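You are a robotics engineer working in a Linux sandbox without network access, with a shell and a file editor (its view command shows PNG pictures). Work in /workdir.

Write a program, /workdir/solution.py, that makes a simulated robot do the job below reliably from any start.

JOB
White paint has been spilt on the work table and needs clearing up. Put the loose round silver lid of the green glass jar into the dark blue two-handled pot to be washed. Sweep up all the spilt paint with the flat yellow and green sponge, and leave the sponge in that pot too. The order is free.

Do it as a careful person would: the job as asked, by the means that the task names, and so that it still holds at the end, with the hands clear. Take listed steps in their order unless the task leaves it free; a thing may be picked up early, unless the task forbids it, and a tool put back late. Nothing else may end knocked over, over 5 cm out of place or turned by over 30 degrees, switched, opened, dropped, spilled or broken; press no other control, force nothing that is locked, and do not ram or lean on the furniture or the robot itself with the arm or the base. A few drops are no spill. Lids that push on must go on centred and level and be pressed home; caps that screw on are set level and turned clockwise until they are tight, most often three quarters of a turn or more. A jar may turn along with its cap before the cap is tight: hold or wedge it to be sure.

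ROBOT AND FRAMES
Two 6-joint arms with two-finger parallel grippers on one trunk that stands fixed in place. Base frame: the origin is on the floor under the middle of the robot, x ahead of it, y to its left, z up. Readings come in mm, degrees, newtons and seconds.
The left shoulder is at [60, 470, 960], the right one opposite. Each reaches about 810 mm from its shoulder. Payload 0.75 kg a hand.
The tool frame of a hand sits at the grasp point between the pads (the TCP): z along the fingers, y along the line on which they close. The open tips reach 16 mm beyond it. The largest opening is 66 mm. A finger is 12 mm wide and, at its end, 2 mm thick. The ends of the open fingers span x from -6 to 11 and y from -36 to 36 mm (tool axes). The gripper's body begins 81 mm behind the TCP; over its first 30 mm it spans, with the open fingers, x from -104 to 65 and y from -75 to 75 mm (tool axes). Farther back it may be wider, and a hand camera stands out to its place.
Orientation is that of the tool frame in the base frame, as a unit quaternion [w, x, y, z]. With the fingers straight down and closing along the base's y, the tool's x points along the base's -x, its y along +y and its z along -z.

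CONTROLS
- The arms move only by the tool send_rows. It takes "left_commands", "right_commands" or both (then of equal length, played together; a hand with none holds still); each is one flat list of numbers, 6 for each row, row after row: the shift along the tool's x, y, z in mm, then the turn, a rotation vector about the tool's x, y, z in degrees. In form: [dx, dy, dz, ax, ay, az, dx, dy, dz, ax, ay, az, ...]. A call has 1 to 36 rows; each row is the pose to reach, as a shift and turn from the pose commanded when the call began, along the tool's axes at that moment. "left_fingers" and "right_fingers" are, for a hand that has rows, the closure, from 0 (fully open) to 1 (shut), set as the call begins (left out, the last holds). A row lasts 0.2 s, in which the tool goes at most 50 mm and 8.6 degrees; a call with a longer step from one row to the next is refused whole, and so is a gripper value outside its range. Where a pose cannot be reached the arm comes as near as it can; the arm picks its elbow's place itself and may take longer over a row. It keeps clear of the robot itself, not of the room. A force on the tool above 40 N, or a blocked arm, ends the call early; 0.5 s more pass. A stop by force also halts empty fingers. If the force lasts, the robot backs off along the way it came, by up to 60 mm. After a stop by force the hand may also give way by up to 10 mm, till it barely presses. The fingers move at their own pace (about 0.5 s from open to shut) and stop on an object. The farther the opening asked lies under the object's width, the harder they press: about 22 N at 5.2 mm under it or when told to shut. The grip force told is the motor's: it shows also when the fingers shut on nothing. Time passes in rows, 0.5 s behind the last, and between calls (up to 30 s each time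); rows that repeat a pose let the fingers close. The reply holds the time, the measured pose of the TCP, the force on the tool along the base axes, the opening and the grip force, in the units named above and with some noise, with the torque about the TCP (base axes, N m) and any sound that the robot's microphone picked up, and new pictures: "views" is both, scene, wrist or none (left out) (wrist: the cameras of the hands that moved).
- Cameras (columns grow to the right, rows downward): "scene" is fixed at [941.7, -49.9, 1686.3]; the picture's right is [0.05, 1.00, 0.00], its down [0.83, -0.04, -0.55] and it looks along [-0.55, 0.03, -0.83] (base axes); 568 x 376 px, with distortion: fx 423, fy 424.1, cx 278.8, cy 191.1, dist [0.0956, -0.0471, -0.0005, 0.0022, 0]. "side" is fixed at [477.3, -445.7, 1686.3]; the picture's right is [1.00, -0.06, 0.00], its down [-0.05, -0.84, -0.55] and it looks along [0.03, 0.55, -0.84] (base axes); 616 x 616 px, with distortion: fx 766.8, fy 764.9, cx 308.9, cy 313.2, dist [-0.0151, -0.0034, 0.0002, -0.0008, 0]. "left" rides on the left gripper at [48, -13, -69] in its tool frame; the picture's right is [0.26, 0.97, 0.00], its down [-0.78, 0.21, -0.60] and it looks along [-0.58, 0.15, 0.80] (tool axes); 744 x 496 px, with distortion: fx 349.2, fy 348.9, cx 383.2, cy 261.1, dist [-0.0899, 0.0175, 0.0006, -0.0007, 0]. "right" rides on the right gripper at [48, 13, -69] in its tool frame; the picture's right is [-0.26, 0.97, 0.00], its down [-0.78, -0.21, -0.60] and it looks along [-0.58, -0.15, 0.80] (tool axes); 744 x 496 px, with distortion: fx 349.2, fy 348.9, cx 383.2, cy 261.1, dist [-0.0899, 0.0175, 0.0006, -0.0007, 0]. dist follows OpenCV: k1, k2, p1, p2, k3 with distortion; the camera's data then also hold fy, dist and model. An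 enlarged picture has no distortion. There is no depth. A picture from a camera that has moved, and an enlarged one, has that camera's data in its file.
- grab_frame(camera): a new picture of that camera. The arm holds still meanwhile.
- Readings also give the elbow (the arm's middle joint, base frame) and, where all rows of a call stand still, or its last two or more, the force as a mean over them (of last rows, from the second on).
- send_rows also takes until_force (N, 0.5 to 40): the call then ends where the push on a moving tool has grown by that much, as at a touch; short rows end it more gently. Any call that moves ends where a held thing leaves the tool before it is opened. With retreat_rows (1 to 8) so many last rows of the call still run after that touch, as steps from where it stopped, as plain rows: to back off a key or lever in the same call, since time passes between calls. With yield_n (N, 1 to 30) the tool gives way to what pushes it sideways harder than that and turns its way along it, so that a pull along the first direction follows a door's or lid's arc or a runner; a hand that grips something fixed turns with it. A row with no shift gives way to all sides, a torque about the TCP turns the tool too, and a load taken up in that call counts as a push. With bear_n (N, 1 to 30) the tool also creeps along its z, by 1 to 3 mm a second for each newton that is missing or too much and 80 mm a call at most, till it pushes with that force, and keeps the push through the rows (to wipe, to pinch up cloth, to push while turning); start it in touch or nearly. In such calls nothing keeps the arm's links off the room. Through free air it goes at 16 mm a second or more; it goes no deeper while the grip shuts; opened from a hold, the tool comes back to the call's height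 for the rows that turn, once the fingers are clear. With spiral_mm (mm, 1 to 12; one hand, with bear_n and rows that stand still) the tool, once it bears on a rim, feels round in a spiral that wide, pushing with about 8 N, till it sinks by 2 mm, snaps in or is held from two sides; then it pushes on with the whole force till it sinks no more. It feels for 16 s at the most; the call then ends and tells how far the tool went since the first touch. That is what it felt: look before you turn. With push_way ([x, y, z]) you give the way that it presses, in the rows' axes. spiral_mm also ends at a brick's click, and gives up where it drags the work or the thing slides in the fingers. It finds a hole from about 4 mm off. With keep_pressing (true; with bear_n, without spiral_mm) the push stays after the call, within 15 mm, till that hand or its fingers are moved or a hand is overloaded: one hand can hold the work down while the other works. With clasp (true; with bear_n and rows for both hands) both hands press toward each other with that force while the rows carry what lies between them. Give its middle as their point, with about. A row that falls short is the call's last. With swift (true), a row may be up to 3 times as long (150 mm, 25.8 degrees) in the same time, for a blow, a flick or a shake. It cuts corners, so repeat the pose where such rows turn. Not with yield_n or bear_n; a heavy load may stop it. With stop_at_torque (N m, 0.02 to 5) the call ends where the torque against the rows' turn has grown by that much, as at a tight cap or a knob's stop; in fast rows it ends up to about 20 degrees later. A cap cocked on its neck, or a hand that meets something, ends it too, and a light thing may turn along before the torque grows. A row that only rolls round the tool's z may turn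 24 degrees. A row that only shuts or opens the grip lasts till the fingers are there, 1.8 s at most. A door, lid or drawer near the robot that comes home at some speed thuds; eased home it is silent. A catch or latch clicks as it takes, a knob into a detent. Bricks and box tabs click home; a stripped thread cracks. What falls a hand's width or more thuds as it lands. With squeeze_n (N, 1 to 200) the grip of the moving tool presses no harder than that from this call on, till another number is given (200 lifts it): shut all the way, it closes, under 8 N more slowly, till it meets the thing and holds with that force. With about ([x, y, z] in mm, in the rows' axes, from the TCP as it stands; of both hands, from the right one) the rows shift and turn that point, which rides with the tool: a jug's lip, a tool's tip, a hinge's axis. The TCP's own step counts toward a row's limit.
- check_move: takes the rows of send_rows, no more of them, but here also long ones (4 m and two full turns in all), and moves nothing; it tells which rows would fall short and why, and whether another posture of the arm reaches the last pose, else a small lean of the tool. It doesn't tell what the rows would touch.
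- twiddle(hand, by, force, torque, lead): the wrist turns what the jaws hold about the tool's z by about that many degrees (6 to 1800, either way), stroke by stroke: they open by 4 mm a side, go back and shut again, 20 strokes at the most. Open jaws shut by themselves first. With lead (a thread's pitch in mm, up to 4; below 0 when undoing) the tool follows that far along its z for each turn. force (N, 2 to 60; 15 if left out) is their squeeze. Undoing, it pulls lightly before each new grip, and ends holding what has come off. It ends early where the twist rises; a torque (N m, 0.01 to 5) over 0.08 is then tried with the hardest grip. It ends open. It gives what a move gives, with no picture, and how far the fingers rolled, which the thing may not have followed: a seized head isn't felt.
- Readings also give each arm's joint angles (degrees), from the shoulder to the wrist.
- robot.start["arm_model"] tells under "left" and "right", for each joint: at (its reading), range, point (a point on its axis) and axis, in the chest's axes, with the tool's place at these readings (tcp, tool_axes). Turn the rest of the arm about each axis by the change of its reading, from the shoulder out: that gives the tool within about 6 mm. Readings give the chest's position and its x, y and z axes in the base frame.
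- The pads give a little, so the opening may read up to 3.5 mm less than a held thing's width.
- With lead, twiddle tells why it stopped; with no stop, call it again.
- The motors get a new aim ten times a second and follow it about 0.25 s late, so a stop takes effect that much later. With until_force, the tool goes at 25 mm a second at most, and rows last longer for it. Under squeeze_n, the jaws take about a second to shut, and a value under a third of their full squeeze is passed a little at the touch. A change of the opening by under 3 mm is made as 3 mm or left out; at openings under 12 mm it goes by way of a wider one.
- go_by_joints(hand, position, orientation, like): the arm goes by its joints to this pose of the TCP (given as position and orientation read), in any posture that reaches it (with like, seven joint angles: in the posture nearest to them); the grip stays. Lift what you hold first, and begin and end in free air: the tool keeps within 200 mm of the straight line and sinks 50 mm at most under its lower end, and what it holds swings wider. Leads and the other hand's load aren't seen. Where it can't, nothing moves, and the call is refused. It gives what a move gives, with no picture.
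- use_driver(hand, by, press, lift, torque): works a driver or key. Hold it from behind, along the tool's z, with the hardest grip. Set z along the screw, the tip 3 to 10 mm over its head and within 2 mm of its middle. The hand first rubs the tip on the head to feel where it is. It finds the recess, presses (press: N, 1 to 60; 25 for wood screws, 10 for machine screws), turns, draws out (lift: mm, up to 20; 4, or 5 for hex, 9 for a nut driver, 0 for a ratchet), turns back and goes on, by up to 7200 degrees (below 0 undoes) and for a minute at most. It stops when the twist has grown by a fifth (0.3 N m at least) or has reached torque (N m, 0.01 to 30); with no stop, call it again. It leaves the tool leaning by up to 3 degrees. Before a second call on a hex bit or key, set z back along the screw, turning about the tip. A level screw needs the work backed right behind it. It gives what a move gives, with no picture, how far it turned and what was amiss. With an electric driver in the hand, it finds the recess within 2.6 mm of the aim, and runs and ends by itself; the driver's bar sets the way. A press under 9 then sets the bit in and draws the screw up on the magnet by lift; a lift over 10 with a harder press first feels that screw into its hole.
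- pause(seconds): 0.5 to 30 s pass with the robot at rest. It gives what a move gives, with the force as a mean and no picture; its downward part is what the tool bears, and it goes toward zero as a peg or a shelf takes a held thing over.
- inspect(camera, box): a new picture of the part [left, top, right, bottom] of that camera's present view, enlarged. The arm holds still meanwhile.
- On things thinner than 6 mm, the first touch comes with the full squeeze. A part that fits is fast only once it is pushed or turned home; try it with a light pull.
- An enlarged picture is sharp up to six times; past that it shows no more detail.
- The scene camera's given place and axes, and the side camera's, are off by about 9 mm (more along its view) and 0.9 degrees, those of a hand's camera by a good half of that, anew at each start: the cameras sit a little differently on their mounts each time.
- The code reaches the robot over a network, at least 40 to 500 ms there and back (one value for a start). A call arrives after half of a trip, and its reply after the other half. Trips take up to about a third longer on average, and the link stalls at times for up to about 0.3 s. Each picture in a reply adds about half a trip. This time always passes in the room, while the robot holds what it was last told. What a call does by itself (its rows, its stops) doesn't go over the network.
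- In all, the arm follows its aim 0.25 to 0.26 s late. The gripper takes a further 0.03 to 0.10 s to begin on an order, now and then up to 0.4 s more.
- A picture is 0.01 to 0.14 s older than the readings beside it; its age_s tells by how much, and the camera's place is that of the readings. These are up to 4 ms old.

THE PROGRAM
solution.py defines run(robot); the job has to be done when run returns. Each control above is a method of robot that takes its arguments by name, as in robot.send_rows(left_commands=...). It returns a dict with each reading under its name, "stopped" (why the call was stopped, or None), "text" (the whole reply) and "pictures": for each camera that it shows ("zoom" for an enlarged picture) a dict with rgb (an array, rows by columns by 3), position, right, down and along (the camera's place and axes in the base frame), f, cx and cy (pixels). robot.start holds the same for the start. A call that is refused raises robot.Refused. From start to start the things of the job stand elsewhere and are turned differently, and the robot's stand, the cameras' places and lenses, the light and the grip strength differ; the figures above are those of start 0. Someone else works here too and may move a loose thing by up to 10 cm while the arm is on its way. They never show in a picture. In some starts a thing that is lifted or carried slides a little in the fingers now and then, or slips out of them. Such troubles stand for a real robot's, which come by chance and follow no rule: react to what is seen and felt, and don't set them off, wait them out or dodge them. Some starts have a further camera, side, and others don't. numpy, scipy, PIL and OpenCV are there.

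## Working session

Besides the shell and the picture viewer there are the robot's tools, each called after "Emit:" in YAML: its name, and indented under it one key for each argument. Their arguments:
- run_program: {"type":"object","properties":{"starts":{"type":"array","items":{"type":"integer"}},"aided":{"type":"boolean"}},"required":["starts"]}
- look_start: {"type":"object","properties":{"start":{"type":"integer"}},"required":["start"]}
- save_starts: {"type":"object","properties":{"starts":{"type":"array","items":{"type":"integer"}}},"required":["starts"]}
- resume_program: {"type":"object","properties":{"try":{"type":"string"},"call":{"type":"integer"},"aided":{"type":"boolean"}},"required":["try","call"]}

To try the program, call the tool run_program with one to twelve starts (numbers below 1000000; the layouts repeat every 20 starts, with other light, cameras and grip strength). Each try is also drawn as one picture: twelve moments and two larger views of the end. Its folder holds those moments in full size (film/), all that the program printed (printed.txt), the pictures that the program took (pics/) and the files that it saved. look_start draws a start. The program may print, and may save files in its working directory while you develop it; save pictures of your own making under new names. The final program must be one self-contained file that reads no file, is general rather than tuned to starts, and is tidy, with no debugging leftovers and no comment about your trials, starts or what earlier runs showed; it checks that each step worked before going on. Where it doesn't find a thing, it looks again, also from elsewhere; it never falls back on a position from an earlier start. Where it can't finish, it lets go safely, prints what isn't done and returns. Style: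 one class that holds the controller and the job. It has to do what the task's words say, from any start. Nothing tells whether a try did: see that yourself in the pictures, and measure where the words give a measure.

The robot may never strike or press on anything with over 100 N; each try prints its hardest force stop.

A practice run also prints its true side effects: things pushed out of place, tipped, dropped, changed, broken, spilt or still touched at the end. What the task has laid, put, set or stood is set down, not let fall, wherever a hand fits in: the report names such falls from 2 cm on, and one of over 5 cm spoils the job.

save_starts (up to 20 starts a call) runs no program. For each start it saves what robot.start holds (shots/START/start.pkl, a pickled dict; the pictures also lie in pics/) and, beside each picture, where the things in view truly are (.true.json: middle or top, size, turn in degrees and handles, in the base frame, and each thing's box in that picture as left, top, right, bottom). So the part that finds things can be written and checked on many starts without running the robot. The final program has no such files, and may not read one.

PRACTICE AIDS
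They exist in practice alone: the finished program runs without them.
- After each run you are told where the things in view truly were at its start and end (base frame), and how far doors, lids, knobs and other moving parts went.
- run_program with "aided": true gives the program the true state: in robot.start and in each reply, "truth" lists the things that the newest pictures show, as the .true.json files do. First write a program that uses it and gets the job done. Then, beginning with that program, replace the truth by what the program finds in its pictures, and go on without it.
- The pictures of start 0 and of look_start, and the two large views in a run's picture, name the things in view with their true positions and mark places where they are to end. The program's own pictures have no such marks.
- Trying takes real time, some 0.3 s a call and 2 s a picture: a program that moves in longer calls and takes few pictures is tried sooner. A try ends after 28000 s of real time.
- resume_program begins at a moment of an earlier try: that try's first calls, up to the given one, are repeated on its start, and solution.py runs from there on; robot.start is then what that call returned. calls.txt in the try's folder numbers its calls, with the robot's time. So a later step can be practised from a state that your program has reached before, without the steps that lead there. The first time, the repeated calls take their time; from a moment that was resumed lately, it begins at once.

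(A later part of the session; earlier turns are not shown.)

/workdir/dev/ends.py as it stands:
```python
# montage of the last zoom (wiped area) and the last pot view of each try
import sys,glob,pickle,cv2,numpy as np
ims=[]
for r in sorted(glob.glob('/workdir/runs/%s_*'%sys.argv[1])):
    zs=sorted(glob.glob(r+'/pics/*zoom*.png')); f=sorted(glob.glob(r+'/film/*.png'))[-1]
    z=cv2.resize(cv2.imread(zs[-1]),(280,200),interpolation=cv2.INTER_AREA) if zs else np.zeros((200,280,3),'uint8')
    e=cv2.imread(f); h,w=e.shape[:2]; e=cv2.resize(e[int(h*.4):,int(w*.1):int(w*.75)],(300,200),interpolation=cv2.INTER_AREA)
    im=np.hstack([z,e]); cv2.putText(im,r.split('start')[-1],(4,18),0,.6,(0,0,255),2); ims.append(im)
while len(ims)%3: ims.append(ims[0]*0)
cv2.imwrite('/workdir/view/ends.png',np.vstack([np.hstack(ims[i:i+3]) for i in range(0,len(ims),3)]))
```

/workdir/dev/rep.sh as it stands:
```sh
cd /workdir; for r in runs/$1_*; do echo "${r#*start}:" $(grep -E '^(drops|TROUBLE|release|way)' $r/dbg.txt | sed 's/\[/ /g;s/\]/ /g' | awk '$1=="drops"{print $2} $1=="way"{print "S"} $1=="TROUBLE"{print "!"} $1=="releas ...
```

Emit:
run_program:
  starts: [110,664182,7730,774120,865207,956393,147419,238536,329657,410778,501815,692932]

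```text
start 110: the program ran to its end; ended at 401 s after 153 calls; force stops 0; side effects: none; picture: runs/039_start110/film.png
truly, at the start (base frame, mm): jar lid middle [590.0, 180.0, 867.0], turned 90.0 degrees; enamel dye pot middle [634.0, 4.0, 910.0], turned 0.0 degrees; sponge middle [641.0, -144.0, 876.0]
truly, at the end (base frame, mm): jar lid middle [679.0, -14.0, 871.0], turned 93.0 degrees; enamel dye pot middle [628.0, 12.0, 910.0], turned 0.0 degrees; sponge middle [606.0, -27.0, 887.0]; pigment jar middle [698.0, 431.0, 914.0], turned 109.0 degrees; coat button middle [800.0, -335.0, 862.0], turned 142.0 degrees; coat button middle [800.0, -370.0, 862.0], turned 56.0 degrees; badge blank middle [810.0, -220.0, 863.0], turned -90.0 degrees; coat button middle [835.0, -335.0, 862.0], turned -48.0 degrees; plywood hang tag middle [800.0, 179.0, 862.0], turned -101.0 degrees; coat button middle [835.0, -370.0, 862.0], turned 165.0 degrees; plywood hang tag middle [850.0, 209.0, 862.0], turned -79.0 degrees; embossing folder middle [840.0, 420.0, 862.0], turned 90.0 degrees; badge blank middle [840.0, -145.0, 863.0], turned -90.0 degrees; badge blank middle [810.0, -70.0, 863.0], turned -90.0 degrees; plywood hang tag middle [900.0, 239.0, 862.0], turned -75.0 degrees; leather fob middle [800.0, -550.0, 863.0], turned 90.0 degrees
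truly, parts that move: badge press ram slides from 0 (shut) to 42 (open) mm: -0 at the start, -0 to -0 on the way, -0 at the end
Trouble: the pot has not followed the hand.
The job is done.

start 664182: the program ran to its end; ended at 387 s after 128 calls; force stops 0; side effects: none; picture: runs/039_start664182/film.png
truly, at the start (base frame, mm): jar lid middle [590.0, 230.0, 867.0], turned 90.0 degrees; enamel dye pot middle [643.0, 54.0, 910.0], turned 1.0 degrees; sponge middle [600.0, -90.0, 876.0]
truly, at the end (base frame, mm): jar lid middle [689.0, 42.0, 871.0], turned 59.0 degrees; enamel dye pot middle [639.0, 53.0, 910.0], turned -1.0 degrees; sponge middle [628.0, 31.0, 896.0]; pigment jar middle [687.0, 413.0, 914.0], turned -90.0 degrees; coat button middle [800.0, -285.0, 862.0], turned 142.0 degrees; coat button middle [800.0, -320.0, 862.0], turned 56.0 degrees; plywood hang tag middle [800.0, 229.0, 862.0], turned -101.0 degrees; coat button middle [835.0, -285.0, 862.0], turned -48.0 degrees; coat button middle [835.0, -320.0, 862.0], turned 165.0 degrees; badge blank middle [810.0, -170.0, 863.0], turned -90.0 degrees; plywood hang tag middle [850.0, 259.0, 862.0], turned -79.0 degrees; leather fob middle [800.0, -500.0, 863.0], turned 90.0 degrees; embossing folder middle [840.0, 470.0, 862.0], turned 90.0 degrees; plywood hang tag middle [900.0, 289.0, 862.0], turned -75.0 degrees; leather fob middle [845.0, -480.0, 863.0], turned 87.0 degrees; badge blank middle [840.0, -95.0, 863.0], turned -90.0 degrees
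truly, parts that move: hole punch ram slides from 0 (shut) to 42 (open) mm: -0 at the start, -0 to -0 on the way, -0 at the end
The job is done.

start 7730: the program ran to its end; ended at 365 s after 132 calls; force stops 0; side effects: none; picture: runs/039_start7730/film.png
truly, at the start (base frame, mm): jar lid middle [590.0, 180.0, 867.0], turned 90.0 degrees; enamel dye pot middle [634.0, 4.0, 910.0], turned 0.0 degrees; sponge middle [641.0, -144.0, 876.0]
truly, at the end (base frame, mm): jar lid middle [660.0, -31.0, 871.0], turned 104.0 degrees; enamel dye pot middle [633.0, 11.0, 910.0], turned 2.0 degrees; sponge middle [653.0, 23.0, 897.0]; pigment jar middle [698.0, 431.0, 914.0], turned 109.0 degrees; coat button middle [800.0, -335.0, 862.0], turned 142.0 degrees; coat button middle [800.0, -370.0, 862.0], turned 56.0 degrees; badge blank middle [810.0, -220.0, 863.0], turned -90.0 degrees; plywood hang tag middle [800.0, 179.0, 862.0], turned -101.0 degrees; coat button middle [835.0, -335.0, 862.0], turned -48.0 degrees; coat button middle [835.0, -370.0, 862.0], turned 165.0 degrees; plywood hang tag middle [850.0, 209.0, 862.0], turned -79.0 degrees; embossing folder middle [840.0, 420.0, 862.0], turned 90.0 degrees; badge blank middle [840.0, -145.0, 863.0], turned -90.0 degrees; plywood hang tag middle [900.0, 239.0, 862.0], turned -75.0 degrees; badge blank middle [810.0, -70.0, 863.0], turned -90.0 degrees; leather fob middle [800.0, -550.0, 863.0], turned 90.0 degrees
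truly, parts that move: hole punch ram slides from 0 (shut) to 42 (open) mm: -0 at the start, -0 to -0 on the way, -0 at the end; badge press ram slides from 0 (shut) to 42 (open) mm: -0 at the start, -0 to -0 on the way, -0 at the end
The job is done.

start 774120: the program ran to its end; ended at 348 s after 130 calls; force stops 0; side effects: none; picture: runs/039_start774120/film.png
truly, at the start (base frame, mm): jar lid middle [590.0, 180.0, 867.0], turned 90.0 degrees; enamel dye pot middle [611.0, 17.0, 910.0], turned 174.0 degrees; sponge middle [600.0, -140.0, 876.0]
truly, at the end (base frame, mm): jar lid middle [652.0, -13.0, 871.0], turned 98.0 degrees; enamel dye pot middle [614.0, 21.0, 910.0], turned 173.0 degrees; sponge middle [612.0, 20.0, 906.0]; pigment jar middle [714.0, 214.0, 914.0], turned 19.0 degrees; coat button middle [800.0, -335.0, 862.0], turned 142.0 degrees; coat button middle [800.0, -370.0, 862.0], turned 56.0 degrees; badge blank middle [810.0, -220.0, 863.0], turned -90.0 degrees; plywood hang tag middle [800.0, 179.0, 862.0], turned -101.0 degrees; coat button middle [835.0, -335.0, 862.0], turned -48.0 degrees; coat button middle [835.0, -370.0, 862.0], turned 165.0 degrees; plywood hang tag middle [850.0, 209.0, 862.0], turned -79.0 degrees; embossing folder middle [840.0, 420.0, 862.0], turned 90.0 degrees; badge blank middle [840.0, -145.0, 863.0], turned -90.0 degrees; badge blank middle [810.0, -70.0, 863.0], turned -90.0 degrees; plywood hang tag middle [900.0, 239.0, 862.0], turned -75.0 degrees; leather fob middle [800.0, -550.0, 863.0], turned 90.0 degrees
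The job is done.

start 865207: the program ran to its end; ended at 384 s after 141 calls; force stops 0; side effects: none; picture: runs/039_start865207/film.png
truly, at the start (base frame, mm): jar lid middle [590.0, 230.0, 867.0], turned 90.0 degrees; enamel dye pot middle [682.0, 67.0, 910.0], turned -178.0 degrees; sponge middle [600.0, -90.0, 876.0]
truly, at the end (base frame, mm): jar lid middle [670.0, 78.0, 871.0], turned 63.0 degrees; enamel dye pot middle [614.0, 77.0, 910.0], turned -175.0 degrees; sponge middle [612.0, 56.0, 896.0]; pigment jar middle [693.0, 395.0, 914.0], turned 125.0 degrees; coat button middle [800.0, -285.0, 862.0], turned 142.0 degrees; coat button middle [800.0, -320.0, 862.0], turned 56.0 degrees; plywood hang tag middle [800.0, 229.0, 862.0], turned -101.0 degrees; coat button middle [835.0, -285.0, 862.0], turned -48.0 degrees; coat button middle [835.0, -320.0, 862.0], turned 165.0 degrees; badge blank middle [810.0, -170.0, 863.0], turned -90.0 degrees; plywood hang tag middle [850.0, 259.0, 862.0], turned -79.0 degrees; leather fob middle [800.0, -500.0, 863.0], turned 90.0 degrees; embossing folder middle [840.0, 470.0, 862.0], turned 90.0 degrees; plywood hang tag middle [900.0, 289.0, 862.0], turned -75.0 degrees; leather fob middle [845.0, -480.0, 863.0], turned 87.0 degrees; badge blank middle [840.0, -95.0, 863.0], turned -90.0 degrees
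truly, parts that move: hole punch ram slides from 0 (shut) to 42 (open) mm: -0 at the start, -0 to -0 on the way, -0 at the end; hole punch lever turns from 0 (shut) to 43 (open) degrees: -0 at the start, -0 to -0 on the way, -0 at the end; snap press ram slides from 0 (shut) to 42 (open) mm: -0 at the start, -0 to -0 on the way, -0 at the end
Trouble: the pot is not where it was.
The job is done.

start 956393: the program ran to its end; ended at 377 s after 126 calls; force stops 0; side effects: none; picture: runs/039_start956393/film.png
truly, at the start (base frame, mm): jar lid middle [590.0, 230.0, 867.0], turned 90.0 degrees; enamel dye pot middle [655.0, 70.0, 910.0], turned -180.0 degrees; sponge middle [661.0, -83.0, 876.0]
truly, at the end (base frame, mm): jar lid middle [700.0, 67.0, 871.0], turned 75.0 degrees; enamel dye pot middle [650.0, 69.0, 910.0], turned 179.0 degrees; sponge middle [650.0, 49.0, 897.0]; pigment jar middle [660.0, 379.0, 914.0], turned -101.0 degrees; coat button middle [800.0, -285.0, 862.0], turned 142.0 degrees; coat button middle [800.0, -320.0, 862.0], turned 56.0 degrees; plywood hang tag middle [800.0, 229.0, 862.0], turned -101.0 degrees; coat button middle [835.0, -285.0, 862.0], turned -48.0 degrees; coat button middle [835.0, -320.0, 862.0], turned 165.0 degrees; badge blank middle [810.0, -170.0, 863.0], turned -90.0 degrees; plywood hang tag middle [850.0, 259.0, 862.0], turned -79.0 degrees; leather fob middle [800.0, -500.0, 863.0], turned 90.0 degrees; embossing folder middle [840.0, 470.0, 862.0], turned 90.0 degrees; plywood hang tag middle [900.0, 289.0, 862.0], turned -75.0 degrees; leather fob middle [845.0, -480.0, 863.0], turned 87.0 degrees; badge blank middle [840.0, -95.0, 863.0], turned -90.0 degrees
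truly, parts that move: hole punch ram slides from 0 (shut) to 42 (open) mm: -0 at the start, -0 to -0 on the way, -0 at the end; hole punch lever turns from 0 (shut) to 43 (open) degrees: -0 at the start, -0 to -0 on the way, -0 at the end; badge press ram slides from 0 (shut) to 42 (open) mm: -0 at the start, -0 to -0 on the way, -0 at the end
The job is done.

start 147419: the program ran to its end; ended at 341 s after 126 calls; force stops 0; side effects: none; picture: runs/039_start147419/film.png
truly, at the start (base frame, mm): jar lid middle [590.0, 230.0, 867.0], turned 90.0 degrees; enamel dye pot middle [668.0, 73.0, 910.0], turned -7.0 degrees; sponge middle [600.0, -90.0, 876.0]
truly, at the end (base frame, mm): jar lid middle [674.0, 16.0, 871.0], turned 93.0 degrees; enamel dye pot middle [662.0, 67.0, 910.0], turned -9.0 degrees; sponge middle [679.0, 70.0, 896.0]; pigment jar middle [591.0, 416.0, 914.0], turned -44.0 degrees; coat button middle [800.0, -285.0, 862.0], turned 142.0 degrees; coat button middle [800.0, -320.0, 862.0], turned 56.0 degrees; plywood hang tag middle [800.0, 229.0, 862.0], turned -101.0 degrees; coat button middle [835.0, -285.0, 862.0], turned -48.0 degrees; coat button middle [835.0, -320.0, 862.0], turned 165.0 degrees; badge blank middle [810.0, -170.0, 863.0], turned -90.0 degrees; plywood hang tag middle [850.0, 259.0, 862.0], turned -79.0 degrees; leather fob middle [800.0, -500.0, 863.0], turned 90.0 degrees; embossing folder middle [840.0, 470.0, 862.0], turned 90.0 degrees; leather fob middle [845.0, -480.0, 863.0], turned 87.0 degrees; plywood hang tag middle [900.0, 289.0, 862.0], turned -75.0 degrees; badge blank middle [840.0, -95.0, 863.0], turned -90.0 degrees
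The job is done.

start 238536: the program ran to its end; ended at 460 s after 170 calls; force stops 0; side effects: none; picture: runs/039_start238536/film.png
truly, at the start (base frame, mm): jar lid middle [590.0, 230.0, 867.0], turned 90.0 degrees; enamel dye pot middle [655.0, 70.0, 910.0], turned -180.0 degrees; sponge middle [594.0, -79.0, 876.0]
truly, at the end (base frame, mm): jar lid middle [739.0, 109.0, 871.0], turned 63.0 degrees; enamel dye pot middle [692.0, 103.0, 910.0], turned 176.0 degrees; sponge middle [695.0, 82.0, 896.0]; pigment jar middle [630.0, 310.0, 914.0], turned 4.0 degrees; coat button middle [800.0, -285.0, 862.0], turned 142.0 degrees; coat button middle [800.0, -320.0, 862.0], turned 56.0 degrees; plywood hang tag middle [800.0, 229.0, 862.0], turned -101.0 degrees; coat button middle [835.0, -285.0, 862.0], turned -48.0 degrees; coat button middle [835.0, -320.0, 862.0], turned 165.0 degrees; badge blank middle [810.0, -170.0, 863.0], turned -90.0 degrees; plywood hang tag middle [850.0, 259.0, 862.0], turned -79.0 degrees; leather fob middle [800.0, -500.0, 863.0], turned 90.0 degrees; embossing folder middle [840.0, 470.0, 862.0], turned 90.0 degrees; plywood hang tag middle [900.0, 289.0, 862.0], turned -75.0 degrees; leather fob middle [845.0, -480.0, 863.0], turned 87.0 degrees; badge blank middle [840.0, -95.0, 863.0], turned -90.0 degrees
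truly, parts that move: hole punch ram slides from 0 (shut) to 42 (open) mm: -0 at the start, -0 to -0 on the way, -0 at the end; hole punch lever turns from 0 (shut) to 43 (open) degrees: -0 at the start, -0 to -0 on the way, -0 at the end
Trouble: the pot is not where it was.
Trouble: the pot has not followed the hand.
The job is done.

start 329657: the program ran to its end; ended at 409 s after 141 calls; force stops 0; side effects: none; picture: runs/039_start329657/film.png
truly, at the start (base frame, mm): jar lid middle [590.0, 230.0, 867.0], turned 90.0 degrees; enamel dye pot middle [655.0, 70.0, 910.0], turned -180.0 degrees; sponge middle [600.0, -90.0, 876.0]
truly, at the end (base frame, mm): jar lid middle [772.0, 80.0, 871.0], turned 107.0 degrees; enamel dye pot middle [714.0, 81.0, 910.0], turned -180.0 degrees; sponge middle [709.0, 68.0, 896.0]; pigment jar middle [616.0, 357.0, 914.0], turned -148.0 degrees; coat button middle [800.0, -285.0, 862.0], turned 142.0 degrees; coat button middle [800.0, -320.0, 862.0], turned 56.0 degrees; plywood hang tag middle [800.0, 229.0, 862.0], turned -101.0 degrees; coat button middle [835.0, -285.0, 862.0], turned -48.0 degrees; coat button middle [835.0, -320.0, 862.0], turned 165.0 degrees; badge blank middle [810.0, -170.0, 863.0], turned -90.0 degrees; plywood hang tag middle [850.0, 259.0, 862.0], turned -79.0 degrees; leather fob middle [800.0, -500.0, 863.0], turned 90.0 degrees; embossing folder middle [840.0, 470.0, 862.0], turned 90.0 degrees; leather fob middle [845.0, -480.0, 863.0], turned 87.0 degrees; plywood hang tag middle [900.0, 289.0, 862.0], turned -75.0 degrees; badge blank middle [840.0, -95.0, 863.0], turned -90.0 degrees
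truly, parts that move: hole punch lever turns from 0 (shut) to 43 (open) degrees: -0 at the start, -0 to -0 on the way, -0 at the end
Trouble: the pot is not where it was.
The job is done.

start 410778: the program ran to its end; ended at 368 s after 141 calls; force stops 0; side effects: none; picture: runs/039_start410778/film.png
truly, at the start (base frame, mm): jar lid middle [590.0, 230.0, 867.0], turned 90.0 degrees; enamel dye pot middle [655.0, 70.0, 910.0], turned -180.0 degrees; sponge middle [600.0, -90.0, 876.0]
truly, at the end (base frame, mm): jar lid middle [726.0, 37.0, 871.0], turned 93.0 degrees; enamel dye pot middle [713.0, 87.0, 910.0], turned 179.0 degrees; sponge middle [726.0, 97.0, 897.0]; pigment jar middle [609.0, 412.0, 914.0], turned 19.0 degrees; coat button middle [800.0, -285.0, 862.0], turned 142.0 degrees; coat button middle [800.0, -320.0, 862.0], turned 56.0 degrees; plywood hang tag middle [800.0, 229.0, 862.0], turned -101.0 degrees; coat button middle [835.0, -285.0, 862.0], turned -48.0 degrees; coat button middle [835.0, -320.0, 862.0], turned 165.0 degrees; badge blank middle [810.0, -170.0, 863.0], turned -90.0 degrees; plywood hang tag middle [850.0, 259.0, 862.0], turned -79.0 degrees; leather fob middle [800.0, -500.0, 863.0], turned 90.0 degrees; embossing folder middle [840.0, 470.0, 862.0], turned 90.0 degrees; plywood hang tag middle [900.0, 289.0, 862.0], turned -75.0 degrees; leather fob middle [845.0, -480.0, 863.0], turned 87.0 degrees; badge blank middle [840.0, -95.0, 863.0], turned -90.0 degrees
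Trouble: the pot is not where it was.
The job is done.

start 501815: the program ran to its end; ended at 335 s after 127 calls; force stops 0; side effects: none; picture: runs/039_start501815/film.png
truly, at the start (base frame, mm): jar lid middle [590.0, 230.0, 867.0], turned 90.0 degrees; enamel dye pot middle [655.0, 70.0, 910.0], turned -180.0 degrees; sponge middle [613.0, -88.0, 876.0]
truly, at the end (base frame, mm): jar lid middle [692.0, 39.0, 871.0], turned 81.0 degrees; enamel dye pot middle [651.0, 68.0, 910.0], turned 178.0 degrees; sponge middle [654.0, 67.0, 907.0]; pigment jar middle [653.0, 407.0, 914.0], turned -91.0 degrees; coat button middle [800.0, -285.0, 862.0], turned 142.0 degrees; coat button middle [800.0, -320.0, 862.0], turned 56.0 degrees; plywood hang tag middle [800.0, 229.0, 862.0], turned -101.0 degrees; coat button middle [835.0, -285.0, 862.0], turned -48.0 degrees; coat button middle [835.0, -320.0, 862.0], turned 165.0 degrees; badge blank middle [810.0, -170.0, 863.0], turned -90.0 degrees; plywood hang tag middle [850.0, 259.0, 862.0], turned -79.0 degrees; leather fob middle [800.0, -500.0, 863.0], turned 90.0 degrees; embossing folder middle [840.0, 470.0, 862.0], turned 90.0 degrees; plywood hang tag middle [900.0, 289.0, 862.0], turned -75.0 degrees; leather fob middle [845.0, -480.0, 863.0], turned 87.0 degrees; badge blank middle [840.0, -95.0, 863.0], turned -90.0 degrees
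truly, parts that move: hole punch ram slides from 0 (shut) to 42 (open) mm: -0 at the start, -0 to -0 on the way, -0 at the end
The job is done.

start 692932: the program ran to its end; ended at 373 s after 126 calls; force stops 0; side effects: none; picture: runs/039_start692932/film.png
truly, at the start (base frame, mm): jar lid middle [590.0, 230.0, 867.0], turned 90.0 degrees; enamel dye pot middle [644.0, 73.0, 910.0], turned -4.0 degrees; sponge middle [595.0, -82.0, 876.0]
truly, at the end (base frame, mm): jar lid middle [686.0, 74.0, 871.0], turned 88.0 degrees; enamel dye pot middle [638.0, 67.0, 910.0], turned -6.0 degrees; sponge middle [638.0, 41.0, 896.0]; pigment jar middle [621.0, 413.0, 914.0], turned -113.0 degrees; coat button middle [800.0, -285.0, 862.0], turned 142.0 degrees; coat button middle [800.0, -320.0, 862.0], turned 56.0 degrees; plywood hang tag middle [800.0, 229.0, 862.0], turned -101.0 degrees; coat button middle [835.0, -285.0, 862.0], turned -48.0 degrees; coat button middle [835.0, -320.0, 862.0], turned 165.0 degrees; badge blank middle [810.0, -170.0, 863.0], turned -90.0 degrees; plywood hang tag middle [850.0, 259.0, 862.0], turned -79.0 degrees; leather fob middle [800.0, -500.0, 863.0], turned 90.0 degrees; embossing folder middle [840.0, 470.0, 862.0], turned 90.0 degrees; leather fob middle [845.0, -480.0, 863.0], turned 87.0 degrees; plywood hang tag middle [900.0, 289.0, 862.0], turned -75.0 degrees; badge blank middle [840.0, -95.0, 863.0], turned -90.0 degrees
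truly, parts that move: hole punch ram slides from 0 (shut) to 42 (open) mm: -0 at the start, -0 to -0 on the way, -0 at the end; hole punch lever turns from 0 (shut) to 43 (open) degrees: -0 at the start, -0 to -0 on the way, -0 at the end
The job is done.
```

```bash
cd /workdir && ls runs | tail -20 && bash dev/rep.sh 039 2>&1 | tail -80
```

```text
035_start573041
035_start664182
036_start128506
036_start219687
036_start573041
036_start664182
037_start573041
038_start219687
039_start110
039_start147419
039_start238536
039_start329657
039_start410778
039_start501815
039_start664182
039_start692932
039_start7730
039_start774120
039_start865207
039_start956393
110: S ! S S lid(z874. r579 D652) 0 0 sponge(z916.2 r542 D646) S
147419: S lid(z882.3 r572 D653) S 0 0 sponge(z905.4 r572 D645) S
238536: S ! S ! S lid(z882.2 r572 D658) S 0 0 sponge(z905.7 r570 D642) S
329657: S ! S lid(z886.3 r572 D656) S 0 0 sponge(z905.8 r572 D646) S
410778: S ! S lid(z881.2 r571 D658) S 0 0 sponge(z905.6 r562 D641) S
501815: S lid(z873.5 r582 D658) S 0 0 sponge(z915.8 r542 D648) S
664182: S lid(z882.4 r574 D664) S 0 0 sponge(z905.9 r567 D639) S
692932: S lid(z883.3 r572 D655) S 0 0 sponge(z905.7 r569 D646) S
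7730: S S lid(z883. r572 D658) 0 0 sponge(z904.6 r569 D651) S
774120: S S lid(z878.6 r579 D656) 0 0 sponge(z915.4 r544 D651) S
865207: S ! S lid(z884.4 r572 D659) S 0 0 sponge(z905.3 r571 D647) S
956393: S lid(z882.1 r572 D659) S 0 0 sponge(z905.1 r558 D638) S
```

```bash
cd /workdir && python3 dev/ends.py 039 && wc -l src/*.py && cat mk.sh
```

```text
   22 src/a2_const.py
  223 src/a_head.py
  144 src/b_ctl.py
  282 src/c_see.py
  174 src/d_plan.py
  115 src/e_sponge.py
   30 src/f_lid.py
  147 src/g_pot.py
   89 src/h_job.py
    4 src/z_run.py
 1230 total
#!/bin/bash
# mk.sh extra-files... : builds solution.py
cd /workdir; cat src/a_head.py src/a2_const.py src/[b-z]_*.py "$@" > solution.py; python3 -m py_compile solution.py
```

View /workdir/view/ends.png

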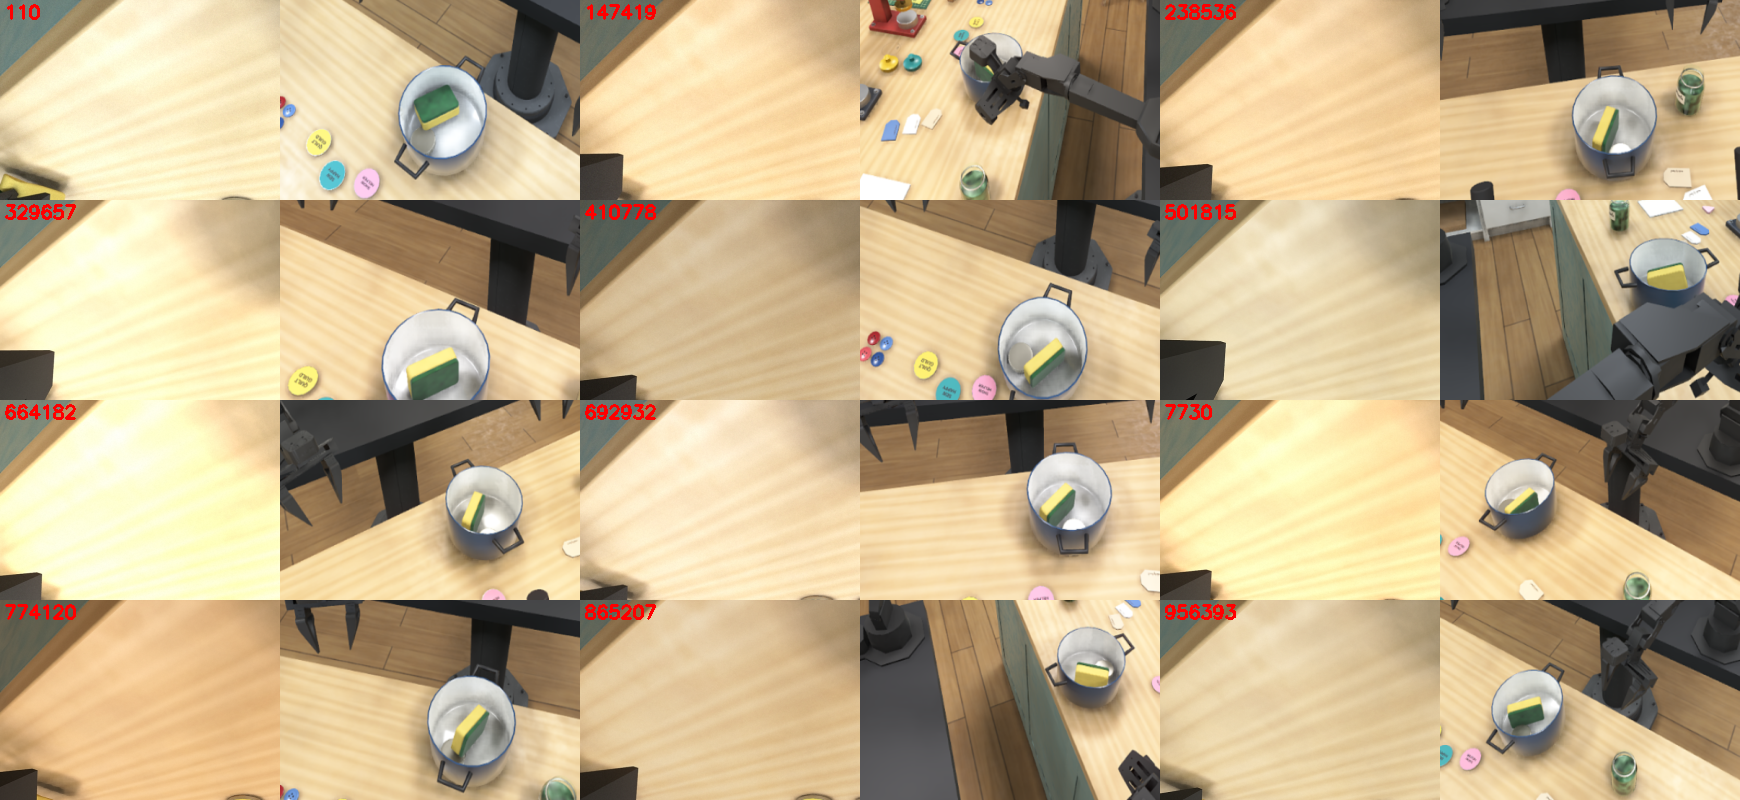

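```bash
cd /workdir && cat src/a_head.py src/a2_const.py src/b_ctl.py
```

```text
"""Sweeps up the spilt paint with the sponge, then puts sponge and jar lid into the pot.

Lengths are in mm and angles in degrees. A pose is a 4 x 4 matrix in the robot's base frame.
"""
from contextlib import suppress
from functools import partial
from itertools import product
from types import SimpleNamespace

import cv2
import numpy as np
from scipy.ndimage import gaussian_filter1d
from scipy.optimize import differential_evolution, least_squares
from scipy.spatial.transform import Rotation

# The arms.
SHOULDER = {'left': np.array([60., 470, 960]), 'right': np.array([60., -470, 960])}
UPPER_ARM, FOREARM, HAND_LENGTH, ELBOW_BEND = 305.94, 300., 199.75, 11.31
EASY_REACH, FULL_REACH = 572., 586.  # from shoulder to wrist
NEAR_ENOUGH = 648.  # from the left shoulder to the pot's middle, for the fingers to reach its floor
OPEN = 66.
FINGERTIPS = np.array([3., 0, 16])
# Per joint: how far it gives (degrees per N m), and how far its aim must lead it either way.
GIVE = np.array([.2, .385, .22, .8, .35, 0])
LEAD_FORTH = np.array([.1, .85, .33, .08, .15, 0])
LEAD_BACK = -np.array([.1, 1.45, .42, .08, .15, 0])

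# The things.
TABLE, TABLE_FRONT, WORK_BACK = 860., 500., 765.
POT_FLOOR, POT_RIM, POT_INNER, POT_OUTER = TABLE + 5, TABLE + 100, 91., 94.5
HANDLE_REACH, HANDLE_HALF_WIDTH, HANDLE_DROP = 132., 30., 12.  # from the middle of the rim
LID_RADIUS, LID_FLAT, LID_HEIGHT = 29., 27.7, 15.
JAR_RADIUS, JAR_FILL, JAR_TOP = 34., TABLE + 66, TABLE + 108
SPONGE = np.array([47.5, 32.5, 16.])  # half of its length, width and thickness


def shift(x=0., y=0., z=0.):
    pose = np.eye(4)
    pose[:3, 3] = x, y, z
    return pose


def spin(x=0., y=0., z=0.):
    """The turn by a rotation vector."""
    pose = np.eye(4)
    pose[:3, :3] = cv2.Rodrigues(np.radians([x, y, z]))[0]
    return pose


def pointing(heading, tilt, lean=0., roll=0.):
    """A hand that points down, its fingers tilted forward by tilt and sideways by lean."""
    return spin(z=heading) @ spin(y=-tilt) @ spin(x=lean) @ np.diag([-1., 1, -1, 1]) @ spin(z=roll)


def nudged(pose, change):
    """The pose shifted by change[:3] and turned on the spot by change[3:], in base axes."""
    return shift(*(pose[:3, 3] + change[:3])) @ spin(*change[3:]) @ shift(*-pose[:3, 3]) @ pose


def step_between(start, end):
    """Shift and rotation vector from one pose to another, in the axes of the first."""
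    step = np.linalg.solve(start, end)
    return np.r_[step[:3, 3], Rotation.from_matrix(step[:3, :3]).as_rotvec(degrees=True)]


def place(pose, points):
    return points @ pose[:3, :3].T + pose[:3, 3]


def bearing(vector):
    return np.degrees(np.arctan2(vector[1], vector[0]))


def arm_frames(hand, joints):
    """The frames of the six joints, and of the tool after them."""
    waist = shift(*SHOULDER[hand]) @ spin(z=joints[0])
    upper = waist @ spin(y=joints[1] + ELBOW_BEND)
    elbow = upper @ shift(z=UPPER_ARM) @ spin(y=joints[2] - ELBOW_BEND)
    forearm = elbow @ shift(z=FOREARM) @ spin(z=joints[3])
    wrist = forearm @ spin(y=joints[4])
    flange = wrist @ spin(z=joints[5])
    return waist, upper, elbow, forearm, wrist, flange, flange @ shift(z=HAND_LENGTH)


def to_wrist(hand, pose):
    return pose[:3, 3] - HAND_LENGTH * pose[:3, 2] - SHOULDER[hand]


def hoisted(hand, pose, height):
    """The pose swung up round the shoulder by about that height, which takes no more reach."""
    x, y, _ = pose[:3, 3] - SHOULDER[hand]
    swing = spin(*np.degrees(height / (x * x + y * y)) * np.array([y, -x, 0]))
    return shift(*SHOULDER[hand]) @ swing @ shift(*-SHOULDER[hand]) @ pose


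def line_between(start, end, count):
    """That many poses on the straight way, the end included."""
    return [start @ shift(*part[:3]) @ spin(*part[3:])
            for part in np.linspace(0, step_between(start, end), count + 1)[1:]]


def arm_joints(hand, pose):
    """The joint angles for a tool pose, with the elbow up."""
    wrist = to_wrist(hand, pose)
    span = min(np.linalg.norm(wrist), UPPER_ARM + FOREARM - 1e-6)
    slope = np.arctan2(np.hypot(*wrist[:2]), wrist[2])
    excess = UPPER_ARM ** 2 - FOREARM ** 2
    upper = np.degrees(slope - np.arccos((span ** 2 + excess) / (2 * UPPER_ARM * span)))
    fore = np.degrees(slope + np.arccos((span ** 2 - excess) / (2 * FOREARM * span)))
    rest = (spin(z=bearing(wrist)) @ spin(y=fore))[:3, :3].T @ pose[:3, :3]
    return np.array([bearing(wrist), upper - ELBOW_BEND, fore - upper + ELBOW_BEND, bearing(rest[:, 2]),
                     np.degrees(np.arccos(np.clip(rest[2, 2], -1, 1))), bearing(rest[2, :2] * [-1, 1])])


def outside(*excesses):
    """How far points stay from a body, given by how far each lies beyond each of its bounds."""
    return (np.linalg.norm(np.maximum(excesses, 0), axis=0) + np.minimum(np.max(excesses, 0), 0)).min()


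def pot_clearance(pot, points):
    x, y, z = place(np.linalg.inv(pot), points).T
    return min(outside(np.hypot(x, y) - POT_OUTER, z),
               outside(abs(x) - HANDLE_REACH - 4, abs(y) - HANDLE_HALF_WIDTH - 10, abs(z + HANDLE_DROP) - 5))


def rounded(length, width, radius, z, count=5):
    """Points round a level rectangle with round corners, given by its half sides."""
    points = []
    for quarter, signs in enumerate(((1, 1), (-1, 1), (-1, -1), (1, -1))):
        angles = np.radians(90 * quarter + np.linspace(0, 90, count))
        corner = np.multiply(signs, (length - radius, width - radius))
        points.append(np.c_[corner + radius * np.c_[np.cos(angles), np.sin(angles)], np.full(count, z)])
    return np.vstack(points)


def circle(radius, z=0.):
    return rounded(radius, radius, radius, z, 13)


def wire_frame(*sections):
    """Points along the edges of a body with rectangular sections (z, x0, x1, y0, y1)."""
    rings = [np.array([[x0, y0, z], [x1, y0, z], [x1, y1, z], [x0, y1, z]], float)
             for z, x0, x1, y0, y1 in sections]
    edges = [edge for ring in rings for edge in zip(ring, np.roll(ring, 1, 0))]
    edges += [edge for rings_pair in zip(rings, rings[1:]) for edge in zip(*rings_pair)]
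    return np.vstack([np.linspace(a, b, int(np.linalg.norm(a - b) / 5) + 2) for a, b in edges])


def hand_shape(hand, opening=OPEN):
    """Points on a hand's fingers and body, in its tool frame."""
    finger = FINGER + [0, opening / 2, 0]
    points = np.vstack([finger, finger * [1, -1, 1], LEFT_HAND_BODY])
    return points if hand == 'left' else points * [1, -1, 1]


def finger_edges():
    """Points on the open fingers' outline as their camera sees it, and the outline's directions there."""
    points, directions = [], []
    for side in (1, -1):
        mirror = np.array([1., side, 1])
        for corner, way, length, sense in (((7.6, 35, 16), (.2, .43, -1), 20, -1),
                                           ((7.6, 32.93, 16), (-1, 0, 0), 8, 1),
                                           ((-2.15, 32.93, 16), (-.356, .098, -1), 28, 1)):
            for distance in np.linspace(2, length, 8):
                points.append((corner + distance * np.array(way)) * mirror)
                directions.append(way * mirror * side * sense)
    return np.array(points), np.array(directions)


def project(view, points):
    """The pixels of points given in the camera's own frame."""
    flat = points[..., :2] / np.maximum(points[..., 2:], 1.)
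    x, y = flat[..., 0], flat[..., 1]
    r2 = np.minimum(x * x + y * y, 2.)
    k1, k2, p1, p2, k3 = view.distortion
    gain = 1 + r2 * (k1 + r2 * (k2 + r2 * k3))
    return view.centre + view.focus * np.stack([x * gain + 2 * p1 * x * y + p2 * (r2 + 2 * x * x),
                                                y * gain + p1 * (r2 + 2 * y * y) + 2 * p2 * x * y], -1)


def sample(image, pixels):
    """The image's values at a table of pixels, NaN outside it."""
    return cv2.remap(image, pixels.astype(np.float32), None, cv2.INTER_LINEAR,
                     borderMode=cv2.BORDER_CONSTANT, borderValue=(np.nan,) * 4)


def steepest_fall(image, pixels, normals, reach):
    """Where near each pixel the image falls most steeply along the normal, and how steeply."""
    offsets = np.arange(-reach - 2, reach + 2.01, .5)
    profiles = sample(image, pixels[:, None] + normals[:, None] * offsets[:, None])
    falls = -2 * np.nan_to_num(gaussian_filter1d(profiles, 1.5, axis=1, order=1, mode='nearest'))
    best = np.argmax(falls[:, 3:-3], 1) + 3
    before, peak, after = (falls[np.arange(len(best)), best + k] for k in (-1, 0, 1))
    between = np.clip((before - after) / np.minimum(before - 2 * peak + after, -1e-9), -1, 1)
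    return pixels + normals * (offsets[best] + between / 4)[:, None], peak


def silhouette(points, pixels):
    """Evenly spread points on the outline of a convex body, with outward normals in the picture."""
    starts = cv2.convexHull(pixels.astype(np.float32), returnPoints=False)[:, 0]
    ends = np.roll(starts, -1)
    sides = pixels[ends] - pixels[starts]
    lengths = np.linalg.norm(sides, axis=1)
    passed = np.r_[0, np.cumsum(lengths)]
    marks = (np.arange(120) + .5) / 120 * passed[-1]
    k = np.searchsorted(passed, marks) - 1
    shares = ((marks - passed[k]) / lengths[k])[:, None]
    return (points[starts[k]] * (1 - shares) + points[ends[k]] * shares,
            sides[k][:, ::-1] * [1, -1] / lengths[k, None])


def ramp(values, zero, one):
    return np.clip((values - zero) / (one - zero), 0, 1)


def mean_over(image, stencil):
    """The mean of the known values under a stencil at each place; NaN where most are unknown."""
    kernel = stencil.astype(np.float32) / stencil.sum()
    total, known = (cv2.filter2D(part.astype(np.float32), -1, kernel, borderType=cv2.BORDER_CONSTANT)
                    for part in (np.nan_to_num(image), np.isfinite(image)))
    return total / np.where(known > .45, known, np.nan)


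FINGER = wire_frame((16, -2, 8, 0, 2), (-30, -19, 22, 4, 25), (-50, -27, 28, 6, 28),
                    (-58, -21, 21, 7, 28), (-80, -21, 21, 7, 28))
LEFT_HAND_BODY = np.vstack([  # the rail, the camera and its stalk, the box opposite, the wrist
    wire_frame((-80, -21, 21, -76, 76), (-105, -21, 21, -76, 76)),
    wire_frame((-68, 46, 66, -26, -4), (-90, 46, 66, -26, -4)),
    wire_frame((-84, 21, 46, -16, -2), (-92, 21, 46, -16, -2)),
    wire_frame((-91, -98, -92, -23, 23), (-110, -105, -52, -23, 23), (-135, -72, -24, -23, 23)),
    wire_frame((-105, -24, 24, -21, 21), (-200, -28, 28, -28, 28))])
LID_BODY = np.vstack([circle(LID_RADIUS), circle(LID_RADIUS, -LID_HEIGHT)])
SPONGE_PAD = np.vstack([rounded(47.5, 32.2, 8, 9), rounded(47.5, 32.2, 8, 14.7), rounded(46.2, 30.9, 6.7, 16)])
SPONGE_BODY = np.vstack([SPONGE_PAD, rounded(47.2, 32.6, 9.2, 9), rounded(47.2, 32.6, 9.2, -15)])
HANDLE_PROBES = np.vstack([  # outside the bent rod, on it and inside it
    np.vstack([np.linspace((inward, -22, 0), (inward, 22, 0), 12)]
              + [np.linspace((10, side * (27 - inward), 0), (26, side * (29 - inward), 0), 6) for side in (1, -1)])
    for inward in (-10, 0, 10)])
HANDOVER = shift(595, -50, 1035) @ spin(z=78) @ spin(y=-45)  # a pose of the sponge that suits both arms
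CELL = 2.
GRID = np.dstack(np.mgrid[TABLE_FRONT:WORK_BACK + 50:CELL, -560:560:CELL])
WORK_AREA = (GRID[..., 0] > TABLE_FRONT + 35) & (GRID[..., 0] < WORK_BACK - 15)
STENCIL = np.dstack(np.mgrid[-110:111:CELL, -110:111:CELL])


class PaintCleaner:
    """The arms' controller, the cameras' eyes and the job.

    A step that fails raises RuntimeError with the reason.
    """

    def __init__(self, robot):
        self.robot = robot
        self.reading = robot.start
        # Per hand: what its readings are off by (as for nudged), and its camera in the tool frame.
        self.bias = {hand: np.zeros(6) for hand in SHOULDER}
        self.stated_mount = {
            hand: np.linalg.solve(self.read_pose(hand), self.stated_camera(robot.start['pictures'][hand]))
            for hand in SHOULDER}
        self.mount = dict(self.stated_mount)
        self.finger_pictures = {hand: [] for hand in SHOULDER}
        self.wood_colours = {hand: [] for hand in SHOULDER}
        self.holding = {hand: None for hand in SHOULDER}
        self.handled = set()  # the names of the things that have been in a hand
        self.pot = None
        self.pot_heading = None
        self.pot_view = None
        self.jar = None
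        self.pot_home = None  # its pose before it was first slid
        self.doubted_pot = None  # its supposed pose when a close check last failed
        self.pot_least_y = np.inf  # the sponge may lie to the right of where the pot has stood
        self.lid = None  # while it lies on the table
        self.lid_spot = None  # once it lies in the pot, in the pot's frame
        self.paint = None  # the cells of GRID that the pool covered

    # ---- Moving

    def read_pose(self, hand):
        pose = shift(*self.reading[hand + '_position'])
        w, x, y, z = self.reading[hand + '_orientation']
        pose[:3, :3] = Rotation.from_quat([x, y, z, w]).as_matrix()
        return pose

    def pose(self, hand):
        """Where the hand truly is, as far as the pictures have shown."""
        return nudged(self.read_pose(hand), self.bias[hand])

    def reach(self, hand, pose):
        return np.linalg.norm(to_wrist(hand, nudged(pose, -self.bias[hand])))

    def within_reach(self, hand, pose):
        """The pose, drawn in where it would all but straighten the elbow."""
        outward = to_wrist(hand, pose)
        return shift(*outward / np.linalg.norm(outward) * min(0., FULL_REACH + 4 - self.reach(hand, pose))) @ pose

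    def strain(self, hand, joints):
        """How far each joint's aim lies from its reading, reckoned from the load on the motors."""
        *frames, _ = arm_frames(hand, joints)
        force = np.array(self.reading[hand + '_wrist_force'])
        wrist = frames[-1][:3, 3]
        torques = [frame[:3, axis] @ (np.cross(wrist - frame[:3, 3], force) / 1000
                                      + self.reading[hand + '_torque'])
                   for frame, axis in zip(frames, (2, 1, 1, 2, 1, 2))]
        return -GIVE * torques

    def rows_along(self, hand, poses):
        """One row for each of these poses, with each joint's aim leading it through its friction."""
        settled = arm_joints(hand, self.read_pose(hand))
        strain = self.strain(hand, settled)
        commanded = arm_frames(hand, settled + strain)[-1]
        lead = np.clip(strain, LEAD_BACK, LEAD_FORTH)
        track = [settled] + [arm_joints(hand, nudged(pose, -self.bias[hand])) for pose in poses]
        rows = []
        for joints, ahead in zip(track, track[1:] + track[-1:]):
            moving = np.abs(ahead - settled) > .1
            lead = np.where(moving, np.where(ahead > settled, LEAD_FORTH, LEAD_BACK), lead)
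            settled = np.where(moving, ahead, settled)
            rows.append(step_between(commanded, arm_frames(hand, joints + lead)[-1]))
        count = int(max(np.linalg.norm(rows[0][:3]) / 45, np.linalg.norm(rows[0][3:]) / 8)) + 1
        return [*np.linspace(0, rows[0], count + 1)[1:-1], *rows]

    def send(self, hand, rows, closure=None, **options):
        """Plays rows, and tells whether they ran to their end."""
        options[hand + '_commands'] = np.ravel(rows).astype(float).tolist()
        if closure is not None:
            options[hand + '_fingers'] = float(closure)
        self.reading = self.robot.send_rows(**options)
        stopped = self.reading['stopped']
        # A soft load can seem to leave the hand, and a stretched arm reads its own friction as force.
        harmless = stopped and ('left the tool' in stopped or self.reach(hand, self.pose(hand)) > EASY_REACH)
        if stopped and not harmless:
            raise RuntimeError(stopped)
        return not stopped

    def move(self, hand, *goals, pace=22.):
        """Goes through the goals in straight lines, at pace mm a row, and minds what the hand holds."""
        poses = [self.pose(hand)]
        for goal in goals:
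            step = step_between(poses[-1], goal)
            count = int(max(np.linalg.norm(step[:3]) / pace, np.linalg.norm(step[3:]) / min(5, pace / 2))) + 1
            poses += line_between(poses[-1], goal, count)
        poses = [self.within_reach(hand, pose) for pose in poses[1:]]
        for _ in range(len(poses) // 10 + 4):
            batch = poses[:30]
            rows = self.rows_along(hand, batch)
            began = self.pose(hand)
            complete = self.send(hand, rows + rows[-1:] * 2)
            self.check_hold(hand)
            if complete:
                if np.linalg.norm(step_between(self.pose(hand), batch[-1])) > 40:
                    raise RuntimeError(f'the {hand} arm does not get there')
                poses = poses[len(batch):]
            else:
                gaps = [np.linalg.norm(step_between(self.pose(hand), pose)) for pose in [began] + batch]
                poses = poses[min(np.argmin(np.round(np.array(gaps) / pace)), len(poses) - 1):]
            if not poses:
                return
        raise RuntimeError(f'the {hand} arm keeps stopping')

    def lift(self, hand, height, pace=12.):
        self.move(hand, hoisted(hand, self.pose(hand), height), pace=pace)

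    def set_fingers(self, hand, opening):
        for _ in range(3):
            if self.send(hand, np.zeros((4, 6)), 1 - opening / OPEN):
                return

    def grips_something(self, hand):
        return self.reading[hand + '_grip_width'] > 3 and self.reading[hand + '_finger_force'] > 1.5

    def take_on(self, hand, name, body, pose):
        """Notes what the hand now holds, and where in its tool frame."""
        self.holding[hand] = SimpleNamespace(name=name, body=body, pose=pose)
        self.handled.add(name)

    def load(self, hand, scale=1.):
        """The points of what the hand holds, in its tool frame: a list of one body or of none."""
        thing = self.holding[hand]
        return [place(thing.pose, thing.body * scale)] if thing else []

    def check_hold(self, hand):
        if self.holding[hand] and not self.grips_something(hand):
            thing, self.holding[hand] = self.holding[hand], None
            raise RuntimeError(f'the {thing.name} slipped out of the {hand} hand')

    def let_go(self, hand, opening=OPEN):
        self.holding[hand] = None
        self.set_fingers(hand, opening)
```

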